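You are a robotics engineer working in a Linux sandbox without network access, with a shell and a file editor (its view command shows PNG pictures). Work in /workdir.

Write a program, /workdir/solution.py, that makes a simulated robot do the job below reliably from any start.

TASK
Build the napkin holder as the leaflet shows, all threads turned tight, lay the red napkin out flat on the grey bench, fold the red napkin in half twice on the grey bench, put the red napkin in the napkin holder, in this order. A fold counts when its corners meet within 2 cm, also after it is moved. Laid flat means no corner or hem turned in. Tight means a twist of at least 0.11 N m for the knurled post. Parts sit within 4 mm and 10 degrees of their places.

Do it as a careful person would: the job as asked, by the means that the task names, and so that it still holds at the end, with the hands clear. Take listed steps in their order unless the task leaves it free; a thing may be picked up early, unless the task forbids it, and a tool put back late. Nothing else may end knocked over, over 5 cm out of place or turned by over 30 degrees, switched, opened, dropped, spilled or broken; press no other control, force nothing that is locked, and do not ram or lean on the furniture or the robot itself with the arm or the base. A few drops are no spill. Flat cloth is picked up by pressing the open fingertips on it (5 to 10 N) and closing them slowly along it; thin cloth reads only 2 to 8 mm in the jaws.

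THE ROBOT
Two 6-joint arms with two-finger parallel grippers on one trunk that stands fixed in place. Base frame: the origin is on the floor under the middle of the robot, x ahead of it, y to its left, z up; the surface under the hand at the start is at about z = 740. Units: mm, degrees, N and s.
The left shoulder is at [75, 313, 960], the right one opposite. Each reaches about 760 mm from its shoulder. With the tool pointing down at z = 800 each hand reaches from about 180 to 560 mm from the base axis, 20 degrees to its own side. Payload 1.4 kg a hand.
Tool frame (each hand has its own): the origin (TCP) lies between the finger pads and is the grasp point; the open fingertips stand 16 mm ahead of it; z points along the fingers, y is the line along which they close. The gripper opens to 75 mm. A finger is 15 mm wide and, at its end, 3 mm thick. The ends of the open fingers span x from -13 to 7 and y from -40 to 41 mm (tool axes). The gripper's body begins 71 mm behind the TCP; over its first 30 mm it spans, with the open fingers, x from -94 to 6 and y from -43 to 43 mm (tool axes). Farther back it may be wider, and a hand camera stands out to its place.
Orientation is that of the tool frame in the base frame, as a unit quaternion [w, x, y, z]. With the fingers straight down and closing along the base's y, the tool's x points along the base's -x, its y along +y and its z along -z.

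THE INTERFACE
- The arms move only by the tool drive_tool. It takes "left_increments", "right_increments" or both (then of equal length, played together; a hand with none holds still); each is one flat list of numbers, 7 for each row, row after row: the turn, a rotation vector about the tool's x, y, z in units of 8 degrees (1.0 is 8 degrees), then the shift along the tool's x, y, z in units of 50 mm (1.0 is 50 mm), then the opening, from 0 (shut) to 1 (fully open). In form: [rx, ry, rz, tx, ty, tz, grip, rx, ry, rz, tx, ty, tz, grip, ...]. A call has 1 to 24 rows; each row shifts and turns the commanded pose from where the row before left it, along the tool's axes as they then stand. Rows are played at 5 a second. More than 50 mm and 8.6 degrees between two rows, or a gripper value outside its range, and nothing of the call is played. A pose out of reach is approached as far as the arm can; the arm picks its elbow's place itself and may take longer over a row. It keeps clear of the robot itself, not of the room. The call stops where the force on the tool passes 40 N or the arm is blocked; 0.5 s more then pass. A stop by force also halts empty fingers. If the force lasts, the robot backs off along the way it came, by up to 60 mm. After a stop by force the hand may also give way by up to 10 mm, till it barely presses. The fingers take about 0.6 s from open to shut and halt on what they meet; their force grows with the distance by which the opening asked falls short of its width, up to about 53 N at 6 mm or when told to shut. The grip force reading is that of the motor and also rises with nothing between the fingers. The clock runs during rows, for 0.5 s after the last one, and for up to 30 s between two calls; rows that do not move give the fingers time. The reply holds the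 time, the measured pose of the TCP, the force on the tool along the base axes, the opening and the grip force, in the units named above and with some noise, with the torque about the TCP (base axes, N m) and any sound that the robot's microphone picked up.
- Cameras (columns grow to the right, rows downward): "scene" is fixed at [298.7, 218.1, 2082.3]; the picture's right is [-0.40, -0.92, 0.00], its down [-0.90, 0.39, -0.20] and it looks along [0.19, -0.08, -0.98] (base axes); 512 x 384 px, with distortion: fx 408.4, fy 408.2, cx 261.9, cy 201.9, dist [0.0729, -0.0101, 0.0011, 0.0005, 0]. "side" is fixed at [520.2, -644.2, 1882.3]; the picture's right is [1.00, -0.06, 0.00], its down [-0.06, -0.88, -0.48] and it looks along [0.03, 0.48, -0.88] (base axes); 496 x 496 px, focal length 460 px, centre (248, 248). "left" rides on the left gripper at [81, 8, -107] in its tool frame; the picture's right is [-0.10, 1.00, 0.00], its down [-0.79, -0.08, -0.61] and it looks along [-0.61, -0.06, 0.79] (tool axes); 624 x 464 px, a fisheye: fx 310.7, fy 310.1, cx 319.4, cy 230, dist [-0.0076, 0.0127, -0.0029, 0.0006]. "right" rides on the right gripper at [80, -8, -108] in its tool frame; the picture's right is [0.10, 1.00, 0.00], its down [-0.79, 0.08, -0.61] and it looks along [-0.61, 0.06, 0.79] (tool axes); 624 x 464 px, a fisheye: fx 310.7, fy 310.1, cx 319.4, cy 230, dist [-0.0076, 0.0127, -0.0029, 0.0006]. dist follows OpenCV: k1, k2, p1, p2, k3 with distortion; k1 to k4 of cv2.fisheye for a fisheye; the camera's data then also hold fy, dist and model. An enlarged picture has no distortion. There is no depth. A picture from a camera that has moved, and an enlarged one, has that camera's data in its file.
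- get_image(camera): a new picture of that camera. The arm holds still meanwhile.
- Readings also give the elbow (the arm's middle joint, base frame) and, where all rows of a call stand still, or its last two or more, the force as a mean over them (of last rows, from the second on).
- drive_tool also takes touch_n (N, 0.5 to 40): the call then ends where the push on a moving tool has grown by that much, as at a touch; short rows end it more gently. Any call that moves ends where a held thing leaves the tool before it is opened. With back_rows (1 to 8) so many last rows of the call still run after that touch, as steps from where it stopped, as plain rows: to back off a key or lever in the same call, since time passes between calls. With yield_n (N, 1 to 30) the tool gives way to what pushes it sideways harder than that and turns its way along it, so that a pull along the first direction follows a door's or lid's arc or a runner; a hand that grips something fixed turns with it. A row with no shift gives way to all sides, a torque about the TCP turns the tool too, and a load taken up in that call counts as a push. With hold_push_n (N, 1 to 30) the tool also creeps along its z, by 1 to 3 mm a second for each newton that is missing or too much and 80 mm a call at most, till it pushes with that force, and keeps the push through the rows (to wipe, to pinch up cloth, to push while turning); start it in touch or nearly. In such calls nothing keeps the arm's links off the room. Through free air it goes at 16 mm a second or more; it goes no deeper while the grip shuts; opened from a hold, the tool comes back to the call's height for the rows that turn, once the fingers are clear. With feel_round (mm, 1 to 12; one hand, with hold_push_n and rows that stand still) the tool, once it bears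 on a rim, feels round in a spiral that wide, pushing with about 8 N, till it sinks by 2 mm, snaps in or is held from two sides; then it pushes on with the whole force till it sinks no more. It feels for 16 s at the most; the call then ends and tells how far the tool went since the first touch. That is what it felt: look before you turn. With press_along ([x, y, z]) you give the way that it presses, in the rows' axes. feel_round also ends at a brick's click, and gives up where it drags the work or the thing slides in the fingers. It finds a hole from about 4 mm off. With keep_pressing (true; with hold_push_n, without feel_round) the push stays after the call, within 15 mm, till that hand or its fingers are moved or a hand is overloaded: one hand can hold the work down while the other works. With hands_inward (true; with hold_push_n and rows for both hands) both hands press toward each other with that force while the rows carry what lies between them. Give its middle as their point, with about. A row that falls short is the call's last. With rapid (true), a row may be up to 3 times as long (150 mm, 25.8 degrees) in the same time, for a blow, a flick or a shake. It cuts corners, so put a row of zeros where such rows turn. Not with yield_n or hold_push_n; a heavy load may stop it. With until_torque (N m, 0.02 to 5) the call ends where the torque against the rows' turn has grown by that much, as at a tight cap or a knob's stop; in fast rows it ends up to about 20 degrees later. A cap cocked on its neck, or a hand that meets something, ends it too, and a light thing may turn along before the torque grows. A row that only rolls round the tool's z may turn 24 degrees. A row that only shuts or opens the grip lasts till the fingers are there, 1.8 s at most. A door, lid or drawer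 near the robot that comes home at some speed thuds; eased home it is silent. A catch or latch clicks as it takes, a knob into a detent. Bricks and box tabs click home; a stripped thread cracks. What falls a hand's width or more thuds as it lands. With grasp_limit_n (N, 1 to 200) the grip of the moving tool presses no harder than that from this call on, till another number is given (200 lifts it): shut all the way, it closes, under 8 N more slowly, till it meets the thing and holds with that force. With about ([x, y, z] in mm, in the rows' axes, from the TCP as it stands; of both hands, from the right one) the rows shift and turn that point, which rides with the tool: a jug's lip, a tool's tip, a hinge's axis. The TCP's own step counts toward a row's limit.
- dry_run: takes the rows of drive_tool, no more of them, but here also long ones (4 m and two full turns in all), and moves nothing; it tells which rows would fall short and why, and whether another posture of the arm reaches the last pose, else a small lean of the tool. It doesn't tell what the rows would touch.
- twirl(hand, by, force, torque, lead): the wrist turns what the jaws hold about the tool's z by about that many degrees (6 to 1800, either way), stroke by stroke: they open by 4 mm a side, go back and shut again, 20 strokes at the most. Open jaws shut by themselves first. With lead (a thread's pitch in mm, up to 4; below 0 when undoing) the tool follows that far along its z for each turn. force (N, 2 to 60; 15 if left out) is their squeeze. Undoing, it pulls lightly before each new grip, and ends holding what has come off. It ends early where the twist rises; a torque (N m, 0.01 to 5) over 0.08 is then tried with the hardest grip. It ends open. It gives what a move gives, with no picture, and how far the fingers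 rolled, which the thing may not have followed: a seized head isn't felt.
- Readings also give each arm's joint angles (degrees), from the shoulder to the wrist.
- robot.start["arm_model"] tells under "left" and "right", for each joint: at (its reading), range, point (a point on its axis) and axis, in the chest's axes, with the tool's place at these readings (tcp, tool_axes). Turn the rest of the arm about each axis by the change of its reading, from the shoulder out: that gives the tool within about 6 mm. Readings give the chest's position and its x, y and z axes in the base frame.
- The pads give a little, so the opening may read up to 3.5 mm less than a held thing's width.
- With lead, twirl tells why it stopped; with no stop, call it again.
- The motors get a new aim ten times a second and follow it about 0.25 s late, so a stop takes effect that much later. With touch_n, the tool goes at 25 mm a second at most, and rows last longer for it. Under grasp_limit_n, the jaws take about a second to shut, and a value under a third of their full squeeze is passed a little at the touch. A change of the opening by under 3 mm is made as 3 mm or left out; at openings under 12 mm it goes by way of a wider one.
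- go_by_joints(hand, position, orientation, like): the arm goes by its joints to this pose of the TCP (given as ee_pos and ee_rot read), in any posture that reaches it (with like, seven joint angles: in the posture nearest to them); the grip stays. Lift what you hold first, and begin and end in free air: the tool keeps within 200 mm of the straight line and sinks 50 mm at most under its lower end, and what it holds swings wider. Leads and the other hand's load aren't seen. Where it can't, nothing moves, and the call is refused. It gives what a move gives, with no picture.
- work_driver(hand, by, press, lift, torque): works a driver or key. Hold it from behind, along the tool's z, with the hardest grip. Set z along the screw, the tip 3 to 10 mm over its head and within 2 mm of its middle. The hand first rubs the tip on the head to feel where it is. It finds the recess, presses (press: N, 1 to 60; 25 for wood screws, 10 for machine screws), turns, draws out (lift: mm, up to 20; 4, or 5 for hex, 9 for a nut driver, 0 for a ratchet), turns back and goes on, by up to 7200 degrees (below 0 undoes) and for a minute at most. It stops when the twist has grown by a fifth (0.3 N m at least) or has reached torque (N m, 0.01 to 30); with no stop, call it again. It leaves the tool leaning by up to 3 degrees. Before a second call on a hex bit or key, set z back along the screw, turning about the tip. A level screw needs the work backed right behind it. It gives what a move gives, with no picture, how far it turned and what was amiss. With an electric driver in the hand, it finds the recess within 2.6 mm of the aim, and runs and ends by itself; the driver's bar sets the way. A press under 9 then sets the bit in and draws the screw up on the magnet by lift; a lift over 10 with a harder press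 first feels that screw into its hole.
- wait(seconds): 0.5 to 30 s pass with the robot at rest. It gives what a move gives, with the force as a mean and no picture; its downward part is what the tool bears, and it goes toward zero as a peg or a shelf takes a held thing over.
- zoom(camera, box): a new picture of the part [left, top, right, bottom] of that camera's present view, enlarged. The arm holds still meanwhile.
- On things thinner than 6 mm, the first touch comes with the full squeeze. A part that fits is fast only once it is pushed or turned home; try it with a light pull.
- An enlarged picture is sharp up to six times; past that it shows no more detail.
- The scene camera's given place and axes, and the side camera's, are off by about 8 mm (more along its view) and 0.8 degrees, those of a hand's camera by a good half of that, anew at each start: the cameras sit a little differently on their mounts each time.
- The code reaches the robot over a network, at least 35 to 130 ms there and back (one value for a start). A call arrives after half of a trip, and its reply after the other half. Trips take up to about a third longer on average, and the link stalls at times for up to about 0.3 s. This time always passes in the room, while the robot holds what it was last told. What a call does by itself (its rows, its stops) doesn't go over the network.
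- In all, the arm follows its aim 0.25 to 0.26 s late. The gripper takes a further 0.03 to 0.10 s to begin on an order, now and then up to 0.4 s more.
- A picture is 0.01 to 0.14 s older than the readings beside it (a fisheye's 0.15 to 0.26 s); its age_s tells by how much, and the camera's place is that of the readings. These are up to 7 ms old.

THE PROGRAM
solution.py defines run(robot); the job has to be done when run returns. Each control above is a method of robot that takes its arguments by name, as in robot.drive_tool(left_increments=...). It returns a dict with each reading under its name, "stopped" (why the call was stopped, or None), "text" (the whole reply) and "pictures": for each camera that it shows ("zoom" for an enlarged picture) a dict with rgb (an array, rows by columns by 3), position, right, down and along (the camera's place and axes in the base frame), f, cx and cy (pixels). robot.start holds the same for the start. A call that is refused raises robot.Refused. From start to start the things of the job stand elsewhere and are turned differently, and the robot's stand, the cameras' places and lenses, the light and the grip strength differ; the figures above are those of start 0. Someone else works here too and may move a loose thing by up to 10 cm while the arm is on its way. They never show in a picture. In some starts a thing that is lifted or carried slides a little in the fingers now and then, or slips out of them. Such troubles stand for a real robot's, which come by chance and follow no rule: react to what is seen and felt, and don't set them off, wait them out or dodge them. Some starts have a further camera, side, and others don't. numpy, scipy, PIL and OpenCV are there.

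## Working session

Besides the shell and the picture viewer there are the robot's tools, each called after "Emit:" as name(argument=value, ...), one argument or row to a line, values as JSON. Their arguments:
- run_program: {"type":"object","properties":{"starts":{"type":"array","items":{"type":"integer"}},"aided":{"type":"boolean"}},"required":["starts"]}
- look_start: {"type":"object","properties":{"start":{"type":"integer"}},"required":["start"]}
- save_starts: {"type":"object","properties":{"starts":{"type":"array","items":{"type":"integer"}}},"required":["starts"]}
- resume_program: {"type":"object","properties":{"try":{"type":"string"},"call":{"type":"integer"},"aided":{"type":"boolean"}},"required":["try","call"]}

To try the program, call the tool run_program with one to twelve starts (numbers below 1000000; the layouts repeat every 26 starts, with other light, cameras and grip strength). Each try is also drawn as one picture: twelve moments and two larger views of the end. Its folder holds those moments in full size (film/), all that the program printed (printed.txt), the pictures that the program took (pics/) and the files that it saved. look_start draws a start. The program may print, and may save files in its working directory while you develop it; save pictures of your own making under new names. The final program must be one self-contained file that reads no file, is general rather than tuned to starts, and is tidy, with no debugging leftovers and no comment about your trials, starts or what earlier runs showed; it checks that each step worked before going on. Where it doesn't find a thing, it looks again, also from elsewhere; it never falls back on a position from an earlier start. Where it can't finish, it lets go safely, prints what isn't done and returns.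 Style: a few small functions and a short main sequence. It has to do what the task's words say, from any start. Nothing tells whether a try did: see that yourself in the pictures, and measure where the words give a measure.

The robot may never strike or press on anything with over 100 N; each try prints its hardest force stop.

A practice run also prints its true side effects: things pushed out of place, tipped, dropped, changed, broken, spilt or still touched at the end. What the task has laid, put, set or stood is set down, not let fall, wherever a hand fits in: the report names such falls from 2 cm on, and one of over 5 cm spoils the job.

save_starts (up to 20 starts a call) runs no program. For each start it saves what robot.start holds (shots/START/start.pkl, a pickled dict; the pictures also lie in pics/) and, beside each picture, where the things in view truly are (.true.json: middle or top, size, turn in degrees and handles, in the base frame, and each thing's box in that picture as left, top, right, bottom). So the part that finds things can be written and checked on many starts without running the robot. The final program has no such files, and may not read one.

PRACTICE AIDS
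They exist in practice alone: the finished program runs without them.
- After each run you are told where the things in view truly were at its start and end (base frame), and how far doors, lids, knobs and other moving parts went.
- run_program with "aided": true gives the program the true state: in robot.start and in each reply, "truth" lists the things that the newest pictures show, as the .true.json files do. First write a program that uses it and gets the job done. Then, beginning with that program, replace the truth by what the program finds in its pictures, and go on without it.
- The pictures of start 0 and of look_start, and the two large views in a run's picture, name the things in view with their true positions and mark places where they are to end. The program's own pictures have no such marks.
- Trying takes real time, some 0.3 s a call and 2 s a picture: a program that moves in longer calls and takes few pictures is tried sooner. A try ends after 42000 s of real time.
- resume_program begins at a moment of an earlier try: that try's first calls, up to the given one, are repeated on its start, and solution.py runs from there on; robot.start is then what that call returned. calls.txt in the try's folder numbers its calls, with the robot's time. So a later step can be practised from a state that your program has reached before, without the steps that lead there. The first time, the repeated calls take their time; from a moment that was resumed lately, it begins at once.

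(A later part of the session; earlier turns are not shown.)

View /workdir/a.png

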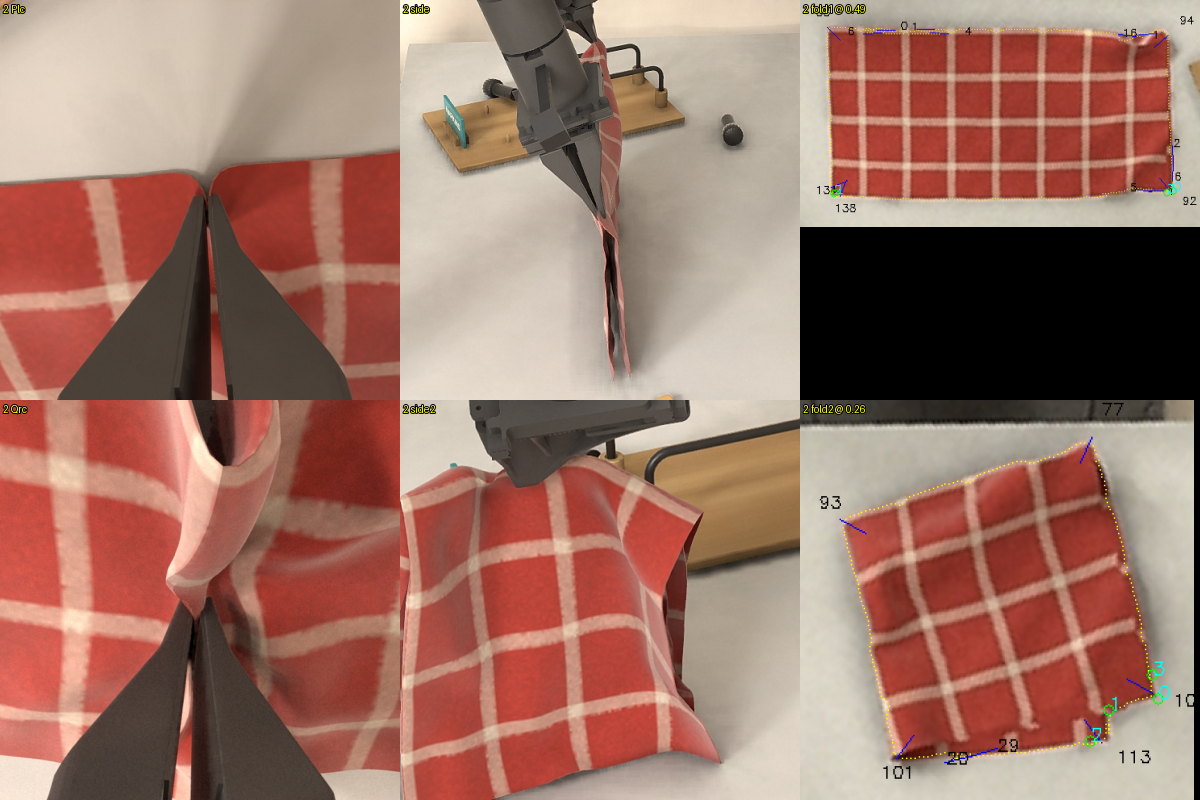

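```bash
cd /workdir; ls; wc -l src/*.py dev/*.py tests/*.py
```

```text
a.png
build.py
cache
dev
pics
runs
shots
solution.py
src
start0
tests
   216 src/a_geometry.py
   160 src/a_vision.py
    59 src/a_zshapes.py
   183 src/b_robot.py
   147 src/c_plan.py
   181 src/d_survey.py
    57 src/g_cloth.py
   131 src/h_handling.py
     9 dev/c2.py
     7 dev/c3.py
    16 dev/coarse.py
    93 dev/devtail.py
    12 dev/drift.py
    12 dev/f2.py
    31 dev/fingers.py
    17 dev/h2.py
    21 dev/h3.py
    26 dev/holder.py
    17 dev/kin0.py
    36 dev/kin1.py
  1134 dev/lib.py
    16 dev/mont.py
     8 dev/show.py
     7 dev/size.py
    27 dev/stiff.py
     4 dev/t1.py
    74 dev/util.py
    13 dev/vc.py
    12 dev/when.py
     4 dev/zoomcheck.py
    35 tests/air1.py
    30 tests/calib.py
    22 tests/close.py
    34 tests/cloth0.py
    26 tests/cloth1.py
    10 tests/cloth2.py
    52 tests/cloth3.py
   111 tests/common.py
    45 tests/flat1.py
    13 tests/flat2.py
    13 tests/flat3.py
    19 tests/flat4.py
    20 tests/fling1.py
    31 tests/fold1.py
    20 tests/hang.py
    11 tests/look3.py
    31 tests/pinch1.py
    10 tests/pinch2.py
    17 tests/shake1.py
    10 tests/survey.py
  3290 total
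```

```bash
cd /workdir; cat src/a_geometry.py src/b_robot.py
```

```text
"""Build the napkin holder, spread the red napkin, fold it twice and lay it in the holder."""
import itertools

import cv2
import numpy as np
from scipy import ndimage
from scipy.optimize import least_squares
from scipy.spatial.transform import Rotation

# ---------------------------------------------------------------- geometry
# Poses are 4 x 4 matrices in the base frame; lengths are in mm, angles in degrees.

BENCH_Z = 740.0
X, Y, Z = np.eye(3)
DOWN = np.diag([-1.0, 1.0, -1.0, 1.0])


class Failed(Exception):
    """A step did not work."""


def unit(v):
    v = np.asarray(v, float)
    return v / np.maximum(np.linalg.norm(v, axis=-1, keepdims=True), 1e-9)


def norm(v):
    return np.linalg.norm(v, axis=-1)


def wrap(degrees):
    return (degrees + 180.0) % 360.0 - 180.0


def heading(v):
    return float(np.degrees(np.arctan2(v[1], v[0])))


def pose(position=(0, 0, 0), rotation=None):
    out = np.eye(4)
    out[:3, 3] = position
    if rotation is not None:
        out[:3, :3] = rotation[:3, :3]
    return out


def shift(x=0.0, y=0.0, z=0.0):
    return pose((x, y, z))


def turn(axis, degrees):
    return pose(rotation=cv2.Rodrigues(np.radians(degrees) * unit(axis))[0])


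def twist(v):
    """The pose for a shift (first three) and a rotation vector (last three)."""
    return pose(v[:3], cv2.Rodrigues(np.radians(np.asarray(v[3:6], float)))[0])


def untwist(t):
    return np.r_[t[:3, 3], Rotation.from_matrix(t[:3, :3]).as_rotvec(degrees=True)]


def inv(t):
    return pose(-t[:3, :3].T @ t[:3, 3], t[:3, :3].T)


def carry(t, points):
    return np.asarray(points, float) @ t[:3, :3].T + t[:3, 3]


def at(t):
    return t[:3, 3].copy()


def moved(t, by):
    return pose(at(t) + by, t)


def blend(a, b, share):
    step = untwist(inv(a) @ b)
    return a @ twist(step * share)


def apart(a, b):
    """Distance and angle between two poses."""
    step = untwist(inv(a) @ b)
    return norm(step[:3]), norm(step[3:])


def flat_pose(x, y, yaw, z=BENCH_Z):
    return shift(x, y, z) @ turn(Z, yaw)


def frame(position, z_axis, y_hint):
    z_axis = unit(z_axis)
    x_axis = unit(np.cross(y_hint, z_axis))
    return pose(position, np.c_[x_axis, np.cross(z_axis, x_axis), z_axis])


# ---------------------------------------------------------------- arm kinematics
# Joint angles are those of the right arm; the left arm is its mirror image.

JOINT_LOW = np.array([-148.0, -88, 2, -88, 2, -118])
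JOINT_HIGH = np.array([173.0, 118, 175, 88, 178, 118])
UPPER_ARM, FOREARM, FOREARM_CRANK = 264.0, 252.24, 13.76
WRIST_DROP, WRIST_IN_TOOL = 74.0, np.array([-44.0, 0.0, -166.3])


def shoulder(side):
    return np.array([60.0, 300.0 * side, 960.0])


def arm_frames(side, q):
    """Poses of the shoulder, elbow, wrist and tool; side is 1 for left and -1 for right."""
    upper = pose(shoulder(side)) @ turn(Z, -side * q[0]) @ shift(20) @ turn(Y, q[1])
    fore = upper @ shift(z=UPPER_ARM) @ turn(Y, q[2] - 90)
    wrist = fore @ shift(245, 0, 60) @ turn(Y, q[3] - 90)
    hand = wrist @ shift(z=-WRIST_DROP) @ turn(X, side * (q[4] - 90)) @ turn(Z, side * q[5])
    return upper, fore, wrist, hand @ DOWN @ pose(-WRIST_IN_TOOL)


def forward(side, q):
    return arm_frames(side, q)[-1]


def inverse(side, tools):
    """Joint angles for one or many tool poses; the elbow bends backward where out of reach."""
    rot = tools[..., :3, :3]
    w = tools[..., :3, 3] + rot @ WRIST_IN_TOOL - shoulder(side)
    swing = np.arctan2(w[..., 1], w[..., 0])
    c, s = np.cos(swing)[..., None], np.sin(swing)[..., None]
    rot = rot @ DOWN[:3, :3]
    row0, row1 = c * rot[..., 0, :] + s * rot[..., 1, :], c * rot[..., 1, :] - s * rot[..., 0, :]
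    pitch = np.arctan2(row0[..., 2], rot[..., 2, 2])
    lean = np.arcsin(np.clip(-row1[..., 2], -1, 1))
    roll = np.arctan2(row1[..., 0], row1[..., 1])
    r = np.hypot(w[..., 0], w[..., 1]) - 20 + WRIST_DROP * np.sin(pitch)
    z = w[..., 2] + WRIST_DROP * np.cos(pitch)
    d2 = r * r + z * z
    cosine = (d2 - UPPER_ARM ** 2 - FOREARM ** 2) / (2 * UPPER_ARM * FOREARM)
    elbow = np.sign(1 - cosine) * np.arccos(np.clip(1 - np.abs(1 - cosine), -1, 1))
    lift = np.arctan2(r, z) - np.arctan2(FOREARM * np.sin(elbow), UPPER_ARM + FOREARM * np.cos(elbow))
    q = np.degrees(np.stack([-side * swing, lift, elbow, pitch - lift - elbow, side * lean, side * roll], -1))
    return q + [0, 0, FOREARM_CRANK, 180 - FOREARM_CRANK, 90, 0]


def joint_slack(q):
    """Degrees left to the nearest joint stop, with 3 mm of spare reach counted as one; negative where out of reach."""
    room = np.minimum(q - JOINT_LOW, JOINT_HIGH - q)
    bend = np.radians(q[..., 2] - FOREARM_CRANK)
    room[..., 2] = np.minimum(JOINT_HIGH[2] - q[..., 2], np.sign(bend) * (UPPER_ARM + FOREARM) * (1 - np.cos(bend / 2)) / 3)
    return room.min(-1)


# ---------------------------------------------------------------- pictures

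class View:
    """A picture with its camera; the camera's axes are right, down and along."""

    def __init__(self, data):
        self.rgb = np.ascontiguousarray(data["rgb"])
        axes = np.c_[data["right"], data["down"], data["along"]]
        self.pose = pose(data["position"], Rotation.from_matrix(axes).as_matrix())
        self.focal = np.array([data["f"], data.get("fy", data["f"])])
        self.centre = np.array([data["cx"], data["cy"]]) - 0.5
        self.dist = np.asarray(data.get("dist", np.zeros(5)), float)
        self.fisheye = data.get("model") == "fisheye"
        self.size = np.array(self.rgb.shape[1::-1])
        self.tones = {}
        self.hand = self.tool = self.width = None

    def project(self, points):
        return self.pixels(carry(inv(self.pose), points))

    def pixels(self, p):
        """Pixels of points given in the camera's own frame."""
        k = self.dist
        if self.fisheye:
            r = np.maximum(norm(p[..., :2]), 1e-9)
            a = np.arctan2(r, p[..., 2])
            flat = p[..., :2] * (a * np.polyval([k[3], k[2], k[1], k[0], 1], a * a) / r)[..., None]
        else:
            flat = np.clip(p[..., :2] / np.maximum(p[..., 2:], 1e-3), -2, 2)
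            x, y = flat[..., 0], flat[..., 1]
            r2 = x * x + y * y
            skew = np.stack([2 * k[2] * x * y + k[3] * (r2 + 2 * x * x), k[2] * (r2 + 2 * y * y) + 2 * k[3] * x * y], -1)
            flat = flat * np.polyval([k[4], k[1], k[0], 1], r2)[..., None] + skew
        return flat * self.focal + self.centre

    def rays(self, pixels):
        pixels = np.asarray(pixels, float)
        flat = (pixels - self.centre) / self.focal
        k = self.dist
        if self.fisheye:
            r = np.maximum(norm(flat), 1e-9)
            a = r
            for _ in range(5):
                a = r / np.polyval([k[3], k[2], k[1], k[0], 1], a * a)
            local = np.concatenate([flat * (np.sin(a) / r)[..., None], np.cos(a)[..., None]], -1)
        else:
            flat = cv2.undistortPoints(flat.reshape(-1, 1, 2), np.eye(3), k).reshape(flat.shape)
            local = unit(np.concatenate([flat, np.ones_like(flat[..., :1])], -1))
        return local @ self.pose[:3, :3].T

    def on_level(self, pixels, z):
        rays = self.rays(pixels)
        return at(self.pose) + rays * ((z - self.pose[2, 3]) / rays[..., 2:])

    def inside(self, pixels, margin=2):
        return np.all((pixels >= margin) & (pixels <= self.size - 1 - margin), -1)


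def sample(image, pixels):
    """Picture values at fractional pixels, given as rows by columns by 2."""
    return cv2.remap(image, np.asarray(pixels, np.float32), None, cv2.INTER_LINEAR)


# ---------------------------------------------------------------- moving the arms

JAW_SPAN = 75.0
JOINT_STIFFNESS = np.array([1.2, 1.2, 1.2, 0.3, 0.2, 0.2])  # N m per degree


class Hand:
    """One arm. Poses are true ones: the motors' readings corrected by `offsets` and `base`."""

    def __init__(self, rig, name, side):
        self.rig, self.name, self.side = rig, name, side
        self.offsets, self.base = np.zeros(6), np.zeros(3)
        self.update(rig.robot.start)
        self.command = self.read.copy()
        self.opening = self.width
        self.mount = inv(self.read) @ View(rig.robot.start["pictures"][name]).pose
        self.part = self.grasp = None

    def update(self, reply):
        w, x, y, z = reply[self.name + "_ee_rot"]
        self.read = pose(reply[self.name + "_ee_pos"], Rotation.from_quat([x, y, z, w]).as_matrix())
        self.width = reply[self.name + "_grip_width"]
        self.force = np.array(reply.get(self.name + "_mean force", reply[self.name + "_wrist_force"]))

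    def true(self, read):
        q = inverse(self.side, read)
        return moved(forward(self.side, q + self.offsets) @ inv(forward(self.side, q)) @ read, self.base)

    def motors(self, tool):
        """What the motors read at a true pose."""
        q = self.joints(tool)
        return forward(self.side, q) @ inv(forward(self.side, q + self.offsets)) @ moved(tool, -self.base)

    def joints(self, tools):
        """Motor angles for one or many true poses."""
        tools = np.array(tools)
        tools[..., :3, 3] -= self.base
        return inverse(self.side, tools) - self.offsets

    def slack(self, tools):
        return joint_slack(self.joints(tools))

    @property
    def pose(self):
        return self.true(self.read)

    @property
    def aim(self):
        return self.true(self.command)

    def line(self, goal, step=45.0, start=None):
        """Poses along the straight way to the goal."""
        start = self.aim if start is None else start
        length, angle = apart(start, goal)
        count = int(max(1, np.ceil(length / step), np.ceil(angle / 7.5)))
        return [blend(start, goal, (i + 1) / count) for i in range(count)]

    def arc(self, goal, start=None):
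        """Poses along the way on which all joints turn evenly."""
        start = self.aim if start is None else start
        q0, q1 = self.joints(start), self.joints(goal)
        count = max(2, int(np.abs(q1 - q0).max() / 7))
        while True:
            path = [moved(forward(self.side, q + self.offsets), self.base) for q in np.linspace(q0, q1, count + 1)]
            steps = np.array([apart(a, b) for a, b in zip(path, path[1:])]).max(0) / [45, 7.5]
            if steps.max() <= 1:
                return path[1:]
            count = max(count + 1, int(count * steps.max()))

    def rows(self, path):
        """Turn (pose, opening) pairs into increments, and advance the commanded pose."""
        out = []
        for goal, opening in path:
            if self.slack(goal) < -8:
                raise Failed(f"the {self.name} hand cannot reach {at(goal).round()}")
            command = self.motors(goal)
            step = untwist(inv(self.command) @ command)
            out += [*(step[3:] / 8), *(step[:3] / 50), np.clip(opening / JAW_SPAN, 0, 1)]
            self.command, self.opening = command, opening
        return [float(v) for v in out]

    def follow(self, poses, opening=None, **options):
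        opening = self.opening if opening is None else opening
        return self.rig.drive({self: [(p, opening) for p in poses]}, **options)

    def go(self, goal, step=45.0, opening=None, **options):
        return self.follow(self.line(goal, step), opening, **options)

    def nudge(self, by, step=45.0, **options):
        return self.go(moved(self.aim, by), step, **options)

    def jaws(self, opening, **options):
        """Set the opening and give the fingers time."""
        self.follow([self.aim] * 2, opening, **options)
        return self.width

    def settle(self, goal, within=1.0, tries=5):
        return self.rig.settle({self: goal}, within, tries)

    def corrected(self, goal, gain=0.8):
        """The aim that should bring the soft joints from where they rest to the goal."""
        q = self.joints(self.aim) + gain * (self.joints(goal) - self.joints(self.pose))
        aim = moved(forward(self.side, q + self.offsets), self.base) if joint_slack(q) > 0 else goal
        return aim if apart(aim, goal)[0] < 18 else goal

    def pushing(self, tool, force, point=(0, 0, 0)):
        """The aim that makes the soft joints bear on something at this pose with a force at a point of the tool."""
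        q = self.joints(tool) + self.offsets
        ways = [carry(forward(self.side, q + 0.01 * e) - forward(self.side, q), point) for e in np.eye(6)]
        torques = np.array(ways) @ force / np.radians(0.01) / 1000
        return moved(forward(self.side, q + torques / JOINT_STIFFNESS), self.base)

    def picture(self):
        return self.mounted(self.rig.picture(self.name))

    def mounted(self, view):
        view.hand, view.tool, view.width = self, self.pose, self.width
        view.pose = view.tool @ self.mount
        return view


class Rig:
    """The robot with both hands and its cameras."""

    def __init__(self, robot):
        self.robot = robot
        self.left, self.right = Hand(self, "left", 1), Hand(self, "right", -1)
        self.hands = (self.left, self.right)
        self.scene_pose = View(robot.start["pictures"]["scene"]).pose

    def other(self, hand):
        return self.left if hand is self.right else self.right

    def update(self, reply):
        for hand in self.hands:
            hand.update(reply)
        self.reply = reply
        return reply

    def drive(self, paths, **options):
        """Play (pose, opening) pairs for one or both hands; returns why they were cut short, if they were."""
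        count = max(len(path) for path in paths.values())
        paths = {hand: path + path[-1:] * (count - len(path)) for hand, path in paths.items()}
        for first in range(0, count, 24):
            rows = {hand.name + "_increments": hand.rows(path[first:first + 24]) for hand, path in paths.items()}
            reply = self.update(self.robot.drive_tool(**rows, **options))
            short = [hand for hand in paths if hand.name + " hand out of reach" in reply["text"]]
            for hand in paths if reply["stopped"] else short:
                hand.command = hand.read.copy()
            if reply["stopped"] or short:
                return reply["stopped"] or "out of reach"
        return None

    def settle(self, goals, within=1.0, tries=5):
        """Correct the aims till the hands rest at their goals."""
        for _ in range(tries):
            off = {hand: goal for hand, goal in goals.items()
                   if np.any(np.array(apart(hand.pose, goal)) > [within, 0.5 * within])}
            if not off:
                break
            self.drive({hand: [(p, hand.opening) for p in hand.line(hand.corrected(goal))] for hand, goal in off.items()})

    def picture(self, camera):
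        return View(self.robot.get_image(camera=camera)["pictures"][camera])

    def overview(self):
        view = self.picture("scene")
        view.pose = self.scene_pose
        return view

    def zoom(self, view, points, least=80):
        """An enlarged picture of the part of a view that holds the points."""
        pixels = np.clip(view.project(points), 0, view.size)
        half = np.maximum(np.ptp(pixels, axis=0) / 2 + 6, least / 2 * view.size / view.size.max())
        half = np.minimum(half, view.size / 2)
        middle = np.clip((pixels.min(0) + pixels.max(0)) / 2, half, view.size - half)
        corners = [int(round(v)) for v in np.r_[middle - half, middle + half]]
        camera = view.hand.name if view.hand else "scene"
        near = View(self.robot.zoom(camera=camera, box=corners)["pictures"]["zoom"])
        near.pose, near.hand, near.tool, near.width = view.pose, view.hand, view.tool, view.width
        return near
```

```bash
cd /workdir; cat src/a_vision.py src/a_zshapes.py src/c_plan.py
```

```text
# ---------------------------------------------------------------- fitting shapes to pictures

class Solid:
    """A convex piece of a thing. `look` names the colour that sets it off; with None it only hides."""

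    def __init__(self, points, look=None, hides=True):
        self.points, self.look, self.hides = np.asarray(points, float), look, hides

    def placed(self, t, look=None):
        return Solid(carry(t, self.points), look, self.hides)

    def outline(self):
        """Ends of the silhouette's edges as seen from the origin, and their outward normals."""
        rays = unit(self.points)
        axis = unit(rays.mean(0))
        for _ in range(30):
            if (rays @ axis).min() > 0.08:
                break
            axis = unit(axis + 0.1 * rays[(rays @ axis).argmin()])
        flat = rays @ frame((0, 0, 0), axis, np.eye(3)[np.abs(axis).argmin()])[:3, :3]
        order = cv2.convexHull(np.float32(1000 * flat[:, :2] / flat[:, 2:]), returnPoints=False)[:, 0]
        start, end = self.points[order], self.points[np.roll(order, -1)]
        return start, end, unit(np.cross(end, start))


def box(x, y, z):
    return np.array(list(itertools.product(x, y, z)), float)


def rod(a, b, radius, sides=20):
    a, b = np.asarray(a, float), np.asarray(b, float)
    axes = frame(a, b - a, np.eye(3)[np.abs(b - a).argmin()])[:3, :2]
    angles = np.linspace(0, 2 * np.pi, sides, endpoint=False)
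    ring = radius * 1.008 * np.c_[np.cos(angles), np.sin(angles)] @ axes.T
    return np.r_[a + ring, b + ring]


def tone(view, look):
    """A picture that is high where the given look is."""
    if look not in view.tones:
        r, g, b = np.log(cv2.GaussianBlur(view.rgb.astype(np.float32), (0, 0), 0.7) + 20).transpose(2, 0, 1)
        view.tones[look] = {"wood": r - b, "metal": b - r, "dark": -(r + g + b) / 4, "light": (r + g + b) / 4,
                            "teal": (g + b) / 2 - r, "red": r - g}[look]
    return view.tones[look]


class Unknown:
    """A pose to be estimated: a guess and its uncertainty along and about its own axes."""

    def __init__(self, guess, mm, degrees):
        self.guess = guess
        self.spread = np.maximum(np.r_[np.broadcast_to(mm, 3), np.broadcast_to(degrees, 3)], 1e-3)
        self.step = np.zeros(6)

    @property
    def value(self):
        return self.guess @ twist(self.step * self.spread)


def resolve(chain):
    out = np.eye(4)
    for link in chain:
        out = out @ (link.value if isinstance(link, Unknown) else link)
    return out


class Sight:
    """A shape in a picture. The camera's pose and the shape's are products of poses and Unknowns."""

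    def __init__(self, view, camera, body, solids, screens=()):
        self.view, self.camera, self.body, self.solids, self.screens = view, camera, body, solids, screens

    def relation(self):
        return inv(resolve(self.camera)) @ resolve(self.body)

    def contour(self, spacing):
        """Points of the unhidden silhouette in the camera's frame, with tangents, normals and looks."""
        to_camera = inv(resolve(self.camera))
        solids = [s.placed(to_camera @ resolve(self.body), s.look) for s in self.solids]
        solids += [s.placed(to_camera @ resolve(chain)) for chain, shape in self.screens for s in shape]
        solids = [s for s in solids if s.points[:, 2].max() > 5]
        outlines = [s.outline() for s in solids]
        found = [np.zeros((0, 11))]
        for index, (solid, (start, end, normal)) in enumerate(zip(solids, outlines)):
            if solid.look:
                ends = np.cumsum(norm(unit(end) - unit(start))) * self.view.focal[0]
                marks = np.arange(0.5 * spacing, ends[-1], max(spacing, ends[-1] / 400))
                place = np.interp(marks, np.r_[0, ends], np.arange(len(ends) + 1))
                k = place.astype(int)
                points = start[k] + (end[k] - start[k]) * (place - k)[:, None]
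                found.append(np.c_[points, unit(end[k] - start[k]), normal[k], np.full((len(k), 2), [index, LOOKS.index(solid.look)])])
        found = np.concatenate(found)
        keep = self.view.inside(self.view.pixels(found[:, :3]), 4)
        for index, (solid, (_, _, normal)) in enumerate(zip(solids, outlines)):
            if solid.hides:
                gap = (unit(found[:, :3]) @ normal.T).max(1)
                keep &= (found[:, 9] == index) | (gap > (1.5 if solid.look else 3.0) / self.view.focal[0])
        found = found[keep]
        return found[:, :3], found[:, 3:6], found[:, 6:9], found[:, 10].astype(int)

    def search(self, reach):
        """Look for each silhouette point's edge within `reach` pixels of where it is expected."""
        points, tangents, normals, looks = self.contour(4.0)
        self.expected = len(points)
        steps = np.arange(-np.ceil(reach) - 2, np.ceil(reach) + 2.5)
        rays = unit(points)[:, None] + normals[:, None] * steps[:, None] / self.view.focal[0]
        pixels = self.view.pixels(rays)
        profile = np.zeros(rays.shape[:2])
        for look in set(looks):
            profile[looks == look] = sample(tone(self.view, LOOKS[look]), pixels[looks == look])
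        drop = (profile[:, :-2] - profile[:, 2:]) * self.view.inside(pixels[:, 1:-1])
        peak = (drop[:, 1:-1] >= drop[:, :-2]) & (drop[:, 1:-1] > drop[:, 2:]) & (drop[:, 1:-1] > 0.05)
        score = peak * np.sqrt(np.clip(drop[:, 1:-1], 0, 0.4)) * (1 - 0.5 * (steps[2:-2] / (reach + 1)) ** 2)
        good = np.flatnonzero(score.max(1, initial=0) > 0)
        k = score[good].argmax(1) + 1
        a, b, c = (drop[good, k + i] for i in (-1, 0, 1))
        offset = steps[k + 1] + 0.5 * (a - c) / (a - 2 * b + c - 1e-9)
        self.rays = unit(unit(points[good]) + normals[good] * offset[:, None] / self.view.focal[0])
        back = inv(self.relation())
        self.points, self.tangents = carry(back, points[good]), tangents[good] @ back[:3, :3].T
        self.pixel_size = norm(points[good]) / self.view.focal[0]
        self.noise = np.hypot(0.5, 0.25 / self.pixel_size)

    def misses(self):
        """Distances in pixels from the found edges to the shape's outline."""
        t = self.relation()
        normals = unit(np.cross(self.tangents @ t[:3, :3].T, carry(t, self.points)))
        return (normals * self.rays).sum(1) * self.view.focal[0]

    def matched(self):
        return int((np.abs(self.misses()) < 2.5 * self.noise).sum())


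LOOKS = ("wood", "metal", "dark", "light", "teal", "red")


def fit(sights, unknowns, reaches):
    """Move the Unknowns till the outlines lie on the pictures' edges; returns the share that do."""
    for reach in reaches:
        for sight in sights:
            sight.search(reach)
        noise = np.concatenate([s.noise for s in sights])
        for _ in range(3):
            misses = np.concatenate([s.misses() for s in sights])
            slopes = []
            for unknown, axis in itertools.product(unknowns, range(6)):
                unknown.step[axis] += 0.01
                slopes.append((np.concatenate([s.misses() for s in sights]) - misses) / 0.01)
                unknown.step[axis] -= 0.01
            scale = np.hypot(1.5 * noise, 0.3 * reach)
            weight = 1 / (1 + (misses / scale) ** 2) ** 2 / (2 * scale) ** 2
            slopes, steps = np.array(slopes), np.concatenate([u.step for u in unknowns])
            spread = np.linalg.inv((slopes * weight) @ slopes.T + np.eye(len(steps)))
            steps -= spread @ ((slopes * weight) @ misses + steps)
            for i, unknown in enumerate(unknowns):
                own = slice(6 * i, 6 * i + 6)
                unknown.step, unknown.covariance = steps[own], spread[own, own] * np.outer(unknown.spread, unknown.spread)
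    return sum(s.matched() for s in sights) / max(20, sum(s.expected for s in sights))


# ---------------------------------------------------------------- shapes

FINGER_TIP = np.array([[6.0, 0.3, 16], [-5.7, 0.3, 16], [6.0, 2.8, 16], [-5.7, 2.8, 16], [6.55, 0.3, 12.1], [6.55, 3.2, 12.1],
                       [6.56, 0.3, -11.3], [6.56, 7.4, -11.3], [-26.8, 0.3, -11.3]])
FINGER_ROOT = np.r_[FINGER_TIP[-3:], [[6.7, 5.1, -53], [6.7, 24.8, -53], [-52.4, 5.1, -44.1]]]


def gripper(width, look=None):
    """The hand as its own camera sees it."""
    fingers = [Solid((part + [0, width / 2, 0]) * [1, s, 1], look) for s in (1, -1) for part in (FINGER_TIP, FINGER_ROOT)]
    return fingers + [Solid(box((-60, 10), (-width / 2 - 32, width / 2 + 32), (-100, -52)))]


BENCH_SIZE = np.array([790.0, 1190.0])
HOLDER_HALF, HOLDER_TOP = 142.0, 8.0
BOARD_HALF, BOARD_TOP = np.array([75.0, 150.0]), 9.0
SOCKET_X, SOCKET_Y, SOCKET_TOP = 131.0, 81.0, 25.0
STUD_X, STUD_Y, STUD_TOP = 60.0, 131.0, 22.0
SLOT_Y, SLOT_TOP = -130.5, 21.0

HOLDER = ([Solid(box((-HOLDER_HALF, HOLDER_HALF), (-HOLDER_HALF, HOLDER_HALF), (0, HOLDER_TOP)), "wood", hides=False),
           Solid(box((-39, 39), (SLOT_Y - 6, SLOT_Y + 6), (HOLDER_TOP, SLOT_TOP)), "dark")]
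          + [Solid(rod((x, y, HOLDER_TOP), (x, y, SOCKET_TOP), 8, 8))
             for x in (-SOCKET_X, SOCKET_X) for y in (-SOCKET_Y, SOCKET_Y)])
BOARD = [Solid(box((-BOARD_HALF[0], BOARD_HALF[0]), (-BOARD_HALF[1], BOARD_HALF[1]), (0, BOARD_TOP)), "wood", hides=False)]
BOARD += [Solid(rod((x, y, BOARD_TOP), (x, y, 31), 9, 8)) for x in (-35, 35) for y in (-22, 140)]


class Block:
    """An obstacle: a box about a pose, grown by a radius."""

    def __init__(self, centre, half, radius=0.0):
        self.back, self.half, self.radius = inv(centre), np.asarray(half, float), radius
        self.centre, self.reach = at(centre), norm(self.half) + radius

    def distance(self, points):
        over = np.abs(carry(self.back, points)) - self.half
        return norm(np.maximum(over, 0)) + np.minimum(over.max(-1), 0) - self.radius


def capsule(a, b, radius):
    a, b = np.asarray(a, float), np.asarray(b, float)
    return Block(frame((a + b) / 2, b - a, np.eye(3)[np.abs(b - a).argmin()]), (0, 0, norm(b - a) / 2), radius)


def hand_balls(width):
    """Balls (centre, radius) that cover the hand and wrist, in the tool's frame."""
    balls = []
    for z, low, thick in ((14, -5, 3), (7, -9, 4.5), (0, -14, 5.5), (-10, -22, 7.5), (-20, -30, 11.5),
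                          (-32, -40, 16), (-46, -56, 22), (-60, -92, 25)):
        radius = thick / 2
        for x in np.linspace(low + radius, 7 - radius, int((7 - low) / max(thick, 7)) + 2):
            balls += [(x, s * (width / 2 + radius), z, radius) for s in (1, -1)]
    balls += [(x, y, -84, 17) for x in (-76, -44, -12) for y in (-30, 0, 30)]
    balls += [(-44, 0, z, 34) for z in (-115, -145)] + [(-44, 0, -180, 46), (-44, 0, -225, 50)]
    balls += [(x, 0, -120, 10) for x in (10, 30, 50, 70)] + [(90, 0, -118, 28)]
    return np.array(balls)


# ---------------------------------------------------------------- the room, and ways through it

TRUNK = [Block(shift(0, 0, 895), (120, 400, 25)), Block(shift(0, 0, 1000), (0, 0, 600), 45)]


class Room:
    """What is known of the bench and the things on it."""

    def __init__(self, robot):
        self.rig = Rig(robot)
        self.bench = self.holder = self.board = None
        self.parts, self.heaps = [], []

    def fixtures(self):
        """The trunk and bench, and walls that may stand beside and behind the bench."""
        x, y = BENCH_SIZE / 2
        return TRUNK + [Block(self.bench @ shift(z=-200), (x, y, 200)),
                        Block(self.bench @ shift(y=y + 215), (2000, 200, 2000)),
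                        Block(self.bench @ shift(x=x + 200), (200, 2000, 2000))]

    def obstacles(self, hand=None, without=()):
        blocks = self.fixtures() + self.heaps
        if self.holder is not None:
            blocks += [Block(self.holder, (HOLDER_HALF, HOLDER_HALF, HOLDER_TOP)), Block(self.board, (*BOARD_HALF, BOARD_TOP))]
            blocks += [capsule(*carry(self.board, [(x, y, 5), (x, y, 24)]), 8) for x in (-35, 35) for y in (-22, 140)]
            blocks += [capsule(*carry(self.holder, [(x, y, 5), (x, y, SOCKET_TOP - 6)]), 7)
                       for x in (-SOCKET_X, SOCKET_X) for y in (-SOCKET_Y, SOCKET_Y)]
            blocks += [Block(self.holder @ shift(y=SLOT_Y), (39, 6, SLOT_TOP))]
        for part in self.parts:
            if part not in without and part.pose is not None and (hand is None or hand.part is not part):
                blocks += part.blocks()
        return blocks

    def clearance(self, hand, tools, width=None, without=(), other=None, load=True):
        """For each tool pose, the least distance from the hand and its load to anything else."""
        tools = np.asarray(tools).reshape(-1, 4, 4)
        balls = hand_balls(hand.opening if width is None else width)
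        if hand.part is not None and load:
            balls = np.r_[balls, place_balls(hand.grasp, hand.part.balls)]
        points = np.einsum("nij,kj->nki", tools[:, :3, :3], balls[:, :3]) + tools[:, None, :3, 3]
        least = np.full(len(tools), 200.0)
        for block in self.obstacles(hand, without):
            near = norm(tools[:, :3, 3] - block.centre) < block.reach + 340
            if near.any():
                least[near] = np.minimum(least[near], (block.distance(points[near]) - balls[:, 3]).min(1))
        partner = self.rig.other(hand)
        if other is not False:
            theirs = arm_balls(partner, partner.aim if other is None else other) + [0, 0, 0, 20]
            theirs = theirs[theirs[:, 3] > 29]
            least = np.minimum(least, (norm(points[:, balls[:, 3] > 9, None] - theirs[:, :3])
                                       - balls[balls[:, 3] > 9, 3:] - theirs[:, 3]).min((1, 2)))
        return least


def place_balls(t, balls):
    return np.c_[carry(t, balls[:, :3]), balls[:, 3]]


def arm_balls(hand, tool):
    upper, fore, wrist, _ = arm_frames(hand.side, hand.joints(tool))
    links = np.r_[np.linspace(at(upper), at(fore), 5), np.linspace(at(fore), at(wrist), 5)]
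    return np.r_[place_balls(tool, hand_balls(hand.opening)), np.c_[links, np.full(10, 50.0)]]


def route(room, hand, goal, margin=12.0):
    """A free way through the air to the goal, as poses."""
    start = hand.aim
    ends = room.clearance(hand, [start, goal])
    best, best_gap = None, -np.inf
    aside = hand.side * 110 * Y + 40 * Z
    for leave, arrive, by_home in ((0, 0, 0), (50 * Z, 50 * Z, 0), (0, 90 * Z, 0), (90 * Z, 0, 0), (110 * Z, 110 * Z, 0),
                                   (0, aside, 0), (aside, 0, 0), (aside, aside, 0), (-80 * start[:3, 2], 0, 0),
                                   (-80 * start[:3, 2], -80 * goal[:3, 2], 0), (60 * Z, 60 * Z, 1), (0, 0, 1)):
        stops = [moved(start, leave), *[rest_pose(hand)] * by_home, moved(goal, arrive)]
        if np.any(hand.slack(stops) < np.minimum(0.5, hand.slack([start, *[start] * by_home, goal]) - 0.1)):
            continue
        path = hand.line(stops[0]) if np.any(leave) else []
        for a, b in zip(stops, stops[1:]):
            path += hand.arc(b, a)
        path += hand.line(goal, start=stops[-1]) if np.any(arrive) else []
        dense = [blend(a, b, share) for a, b in zip([start] + path, path) for share in (0.5, 1.0)]
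        gone = np.array([[apart(p, end)[0] for end in (start, goal)] for p in dense])
        wanted = np.minimum(margin, (ends - 2 + 0.15 * gone).min(1))
        gap = (room.clearance(hand, dense) - wanted).min()
        if gap > best_gap:
            best, best_gap = path, gap
        if gap >= 0:
            break
    if best_gap < -8:
        raise Failed(f"no free way for the {hand.name} hand to {at(goal).round()}")
    return best


def travel(room, hand, goal, opening=None):
    for _ in range(3):
        path = route(room, hand, goal)
        if not hand.follow(path + path[-1:], opening):
            length, angle = apart(hand.pose, goal)
            if length < 9 and angle < 2.2:
                return
            hand.command = hand.read.copy()
    raise Failed(f"the {hand.name} hand is blocked")


def rest_pose(hand):
    return shift(290, 340 * hand.side, 960) @ DOWN


def rest(room, *hands):
    for hand in hands:
        if apart(hand.aim, rest_pose(hand))[0] > 15:
            travel(room, hand, rest_pose(hand))


def attitudes(tilts=(0, 15, 30, 45), step=15):
    """Tool orientations that lean from straight down by the given angles."""
    leans = [np.eye(4)] * (0 in tilts) + [turn(turn(Z, a)[:3, 0], t) for t in tilts if t for a in range(0, 360, 30)]
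    return np.array([lean @ turn(Z, yaw) @ DOWN for lean in leans for yaw in range(0, 360, step)])


ATTITUDES = attitudes((0, 15, 30, 45, 60, 75))


def lookouts(room, hand, point, distances, lowest=850.0, gaze=(-0.3, 0, 1)):
    """Free, reachable tool poses whose camera has the point in the open part of its picture."""
    tools = np.concatenate([ATTITUDES] * len(distances))
    sight = np.repeat(distances, len(ATTITUDES))[:, None] * unit(gaze) + at(hand.mount)
    tools[:, :3, 3] = point - np.einsum("nij,nj->ni", tools[:, :3, :3], sight)
    tools = tools[(hand.slack(tools) > 5) & (tools[:, 2, 3] > lowest)]
    return tools[room.clearance(hand, tools, JAW_SPAN if hand.part is None else None) > 25] if len(tools) else tools


def gaze_of(hand, tools, point):
    return unit(point - (tools @ hand.mount)[..., :3, 3])


def look_at(room, hand, point, distance, along=-Z, lowest=850.0):
    """Move a hand's camera so that it sees the point along about the given direction."""
    for stretch in (1.0, 1.3, 1.7, 2.3):
        tools = lookouts(room, hand, point, [distance * stretch], lowest)
        if len(tools):
            effort = np.abs(hand.joints(tools) - hand.joints(hand.aim)).sum(1)
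            travel(room, hand, tools[np.argmax(gaze_of(hand, tools, point) @ unit(along) - effort / 1500)])
            return hand.picture()
    raise Failed(f"the {hand.name} hand cannot look at {point.round()}")
```

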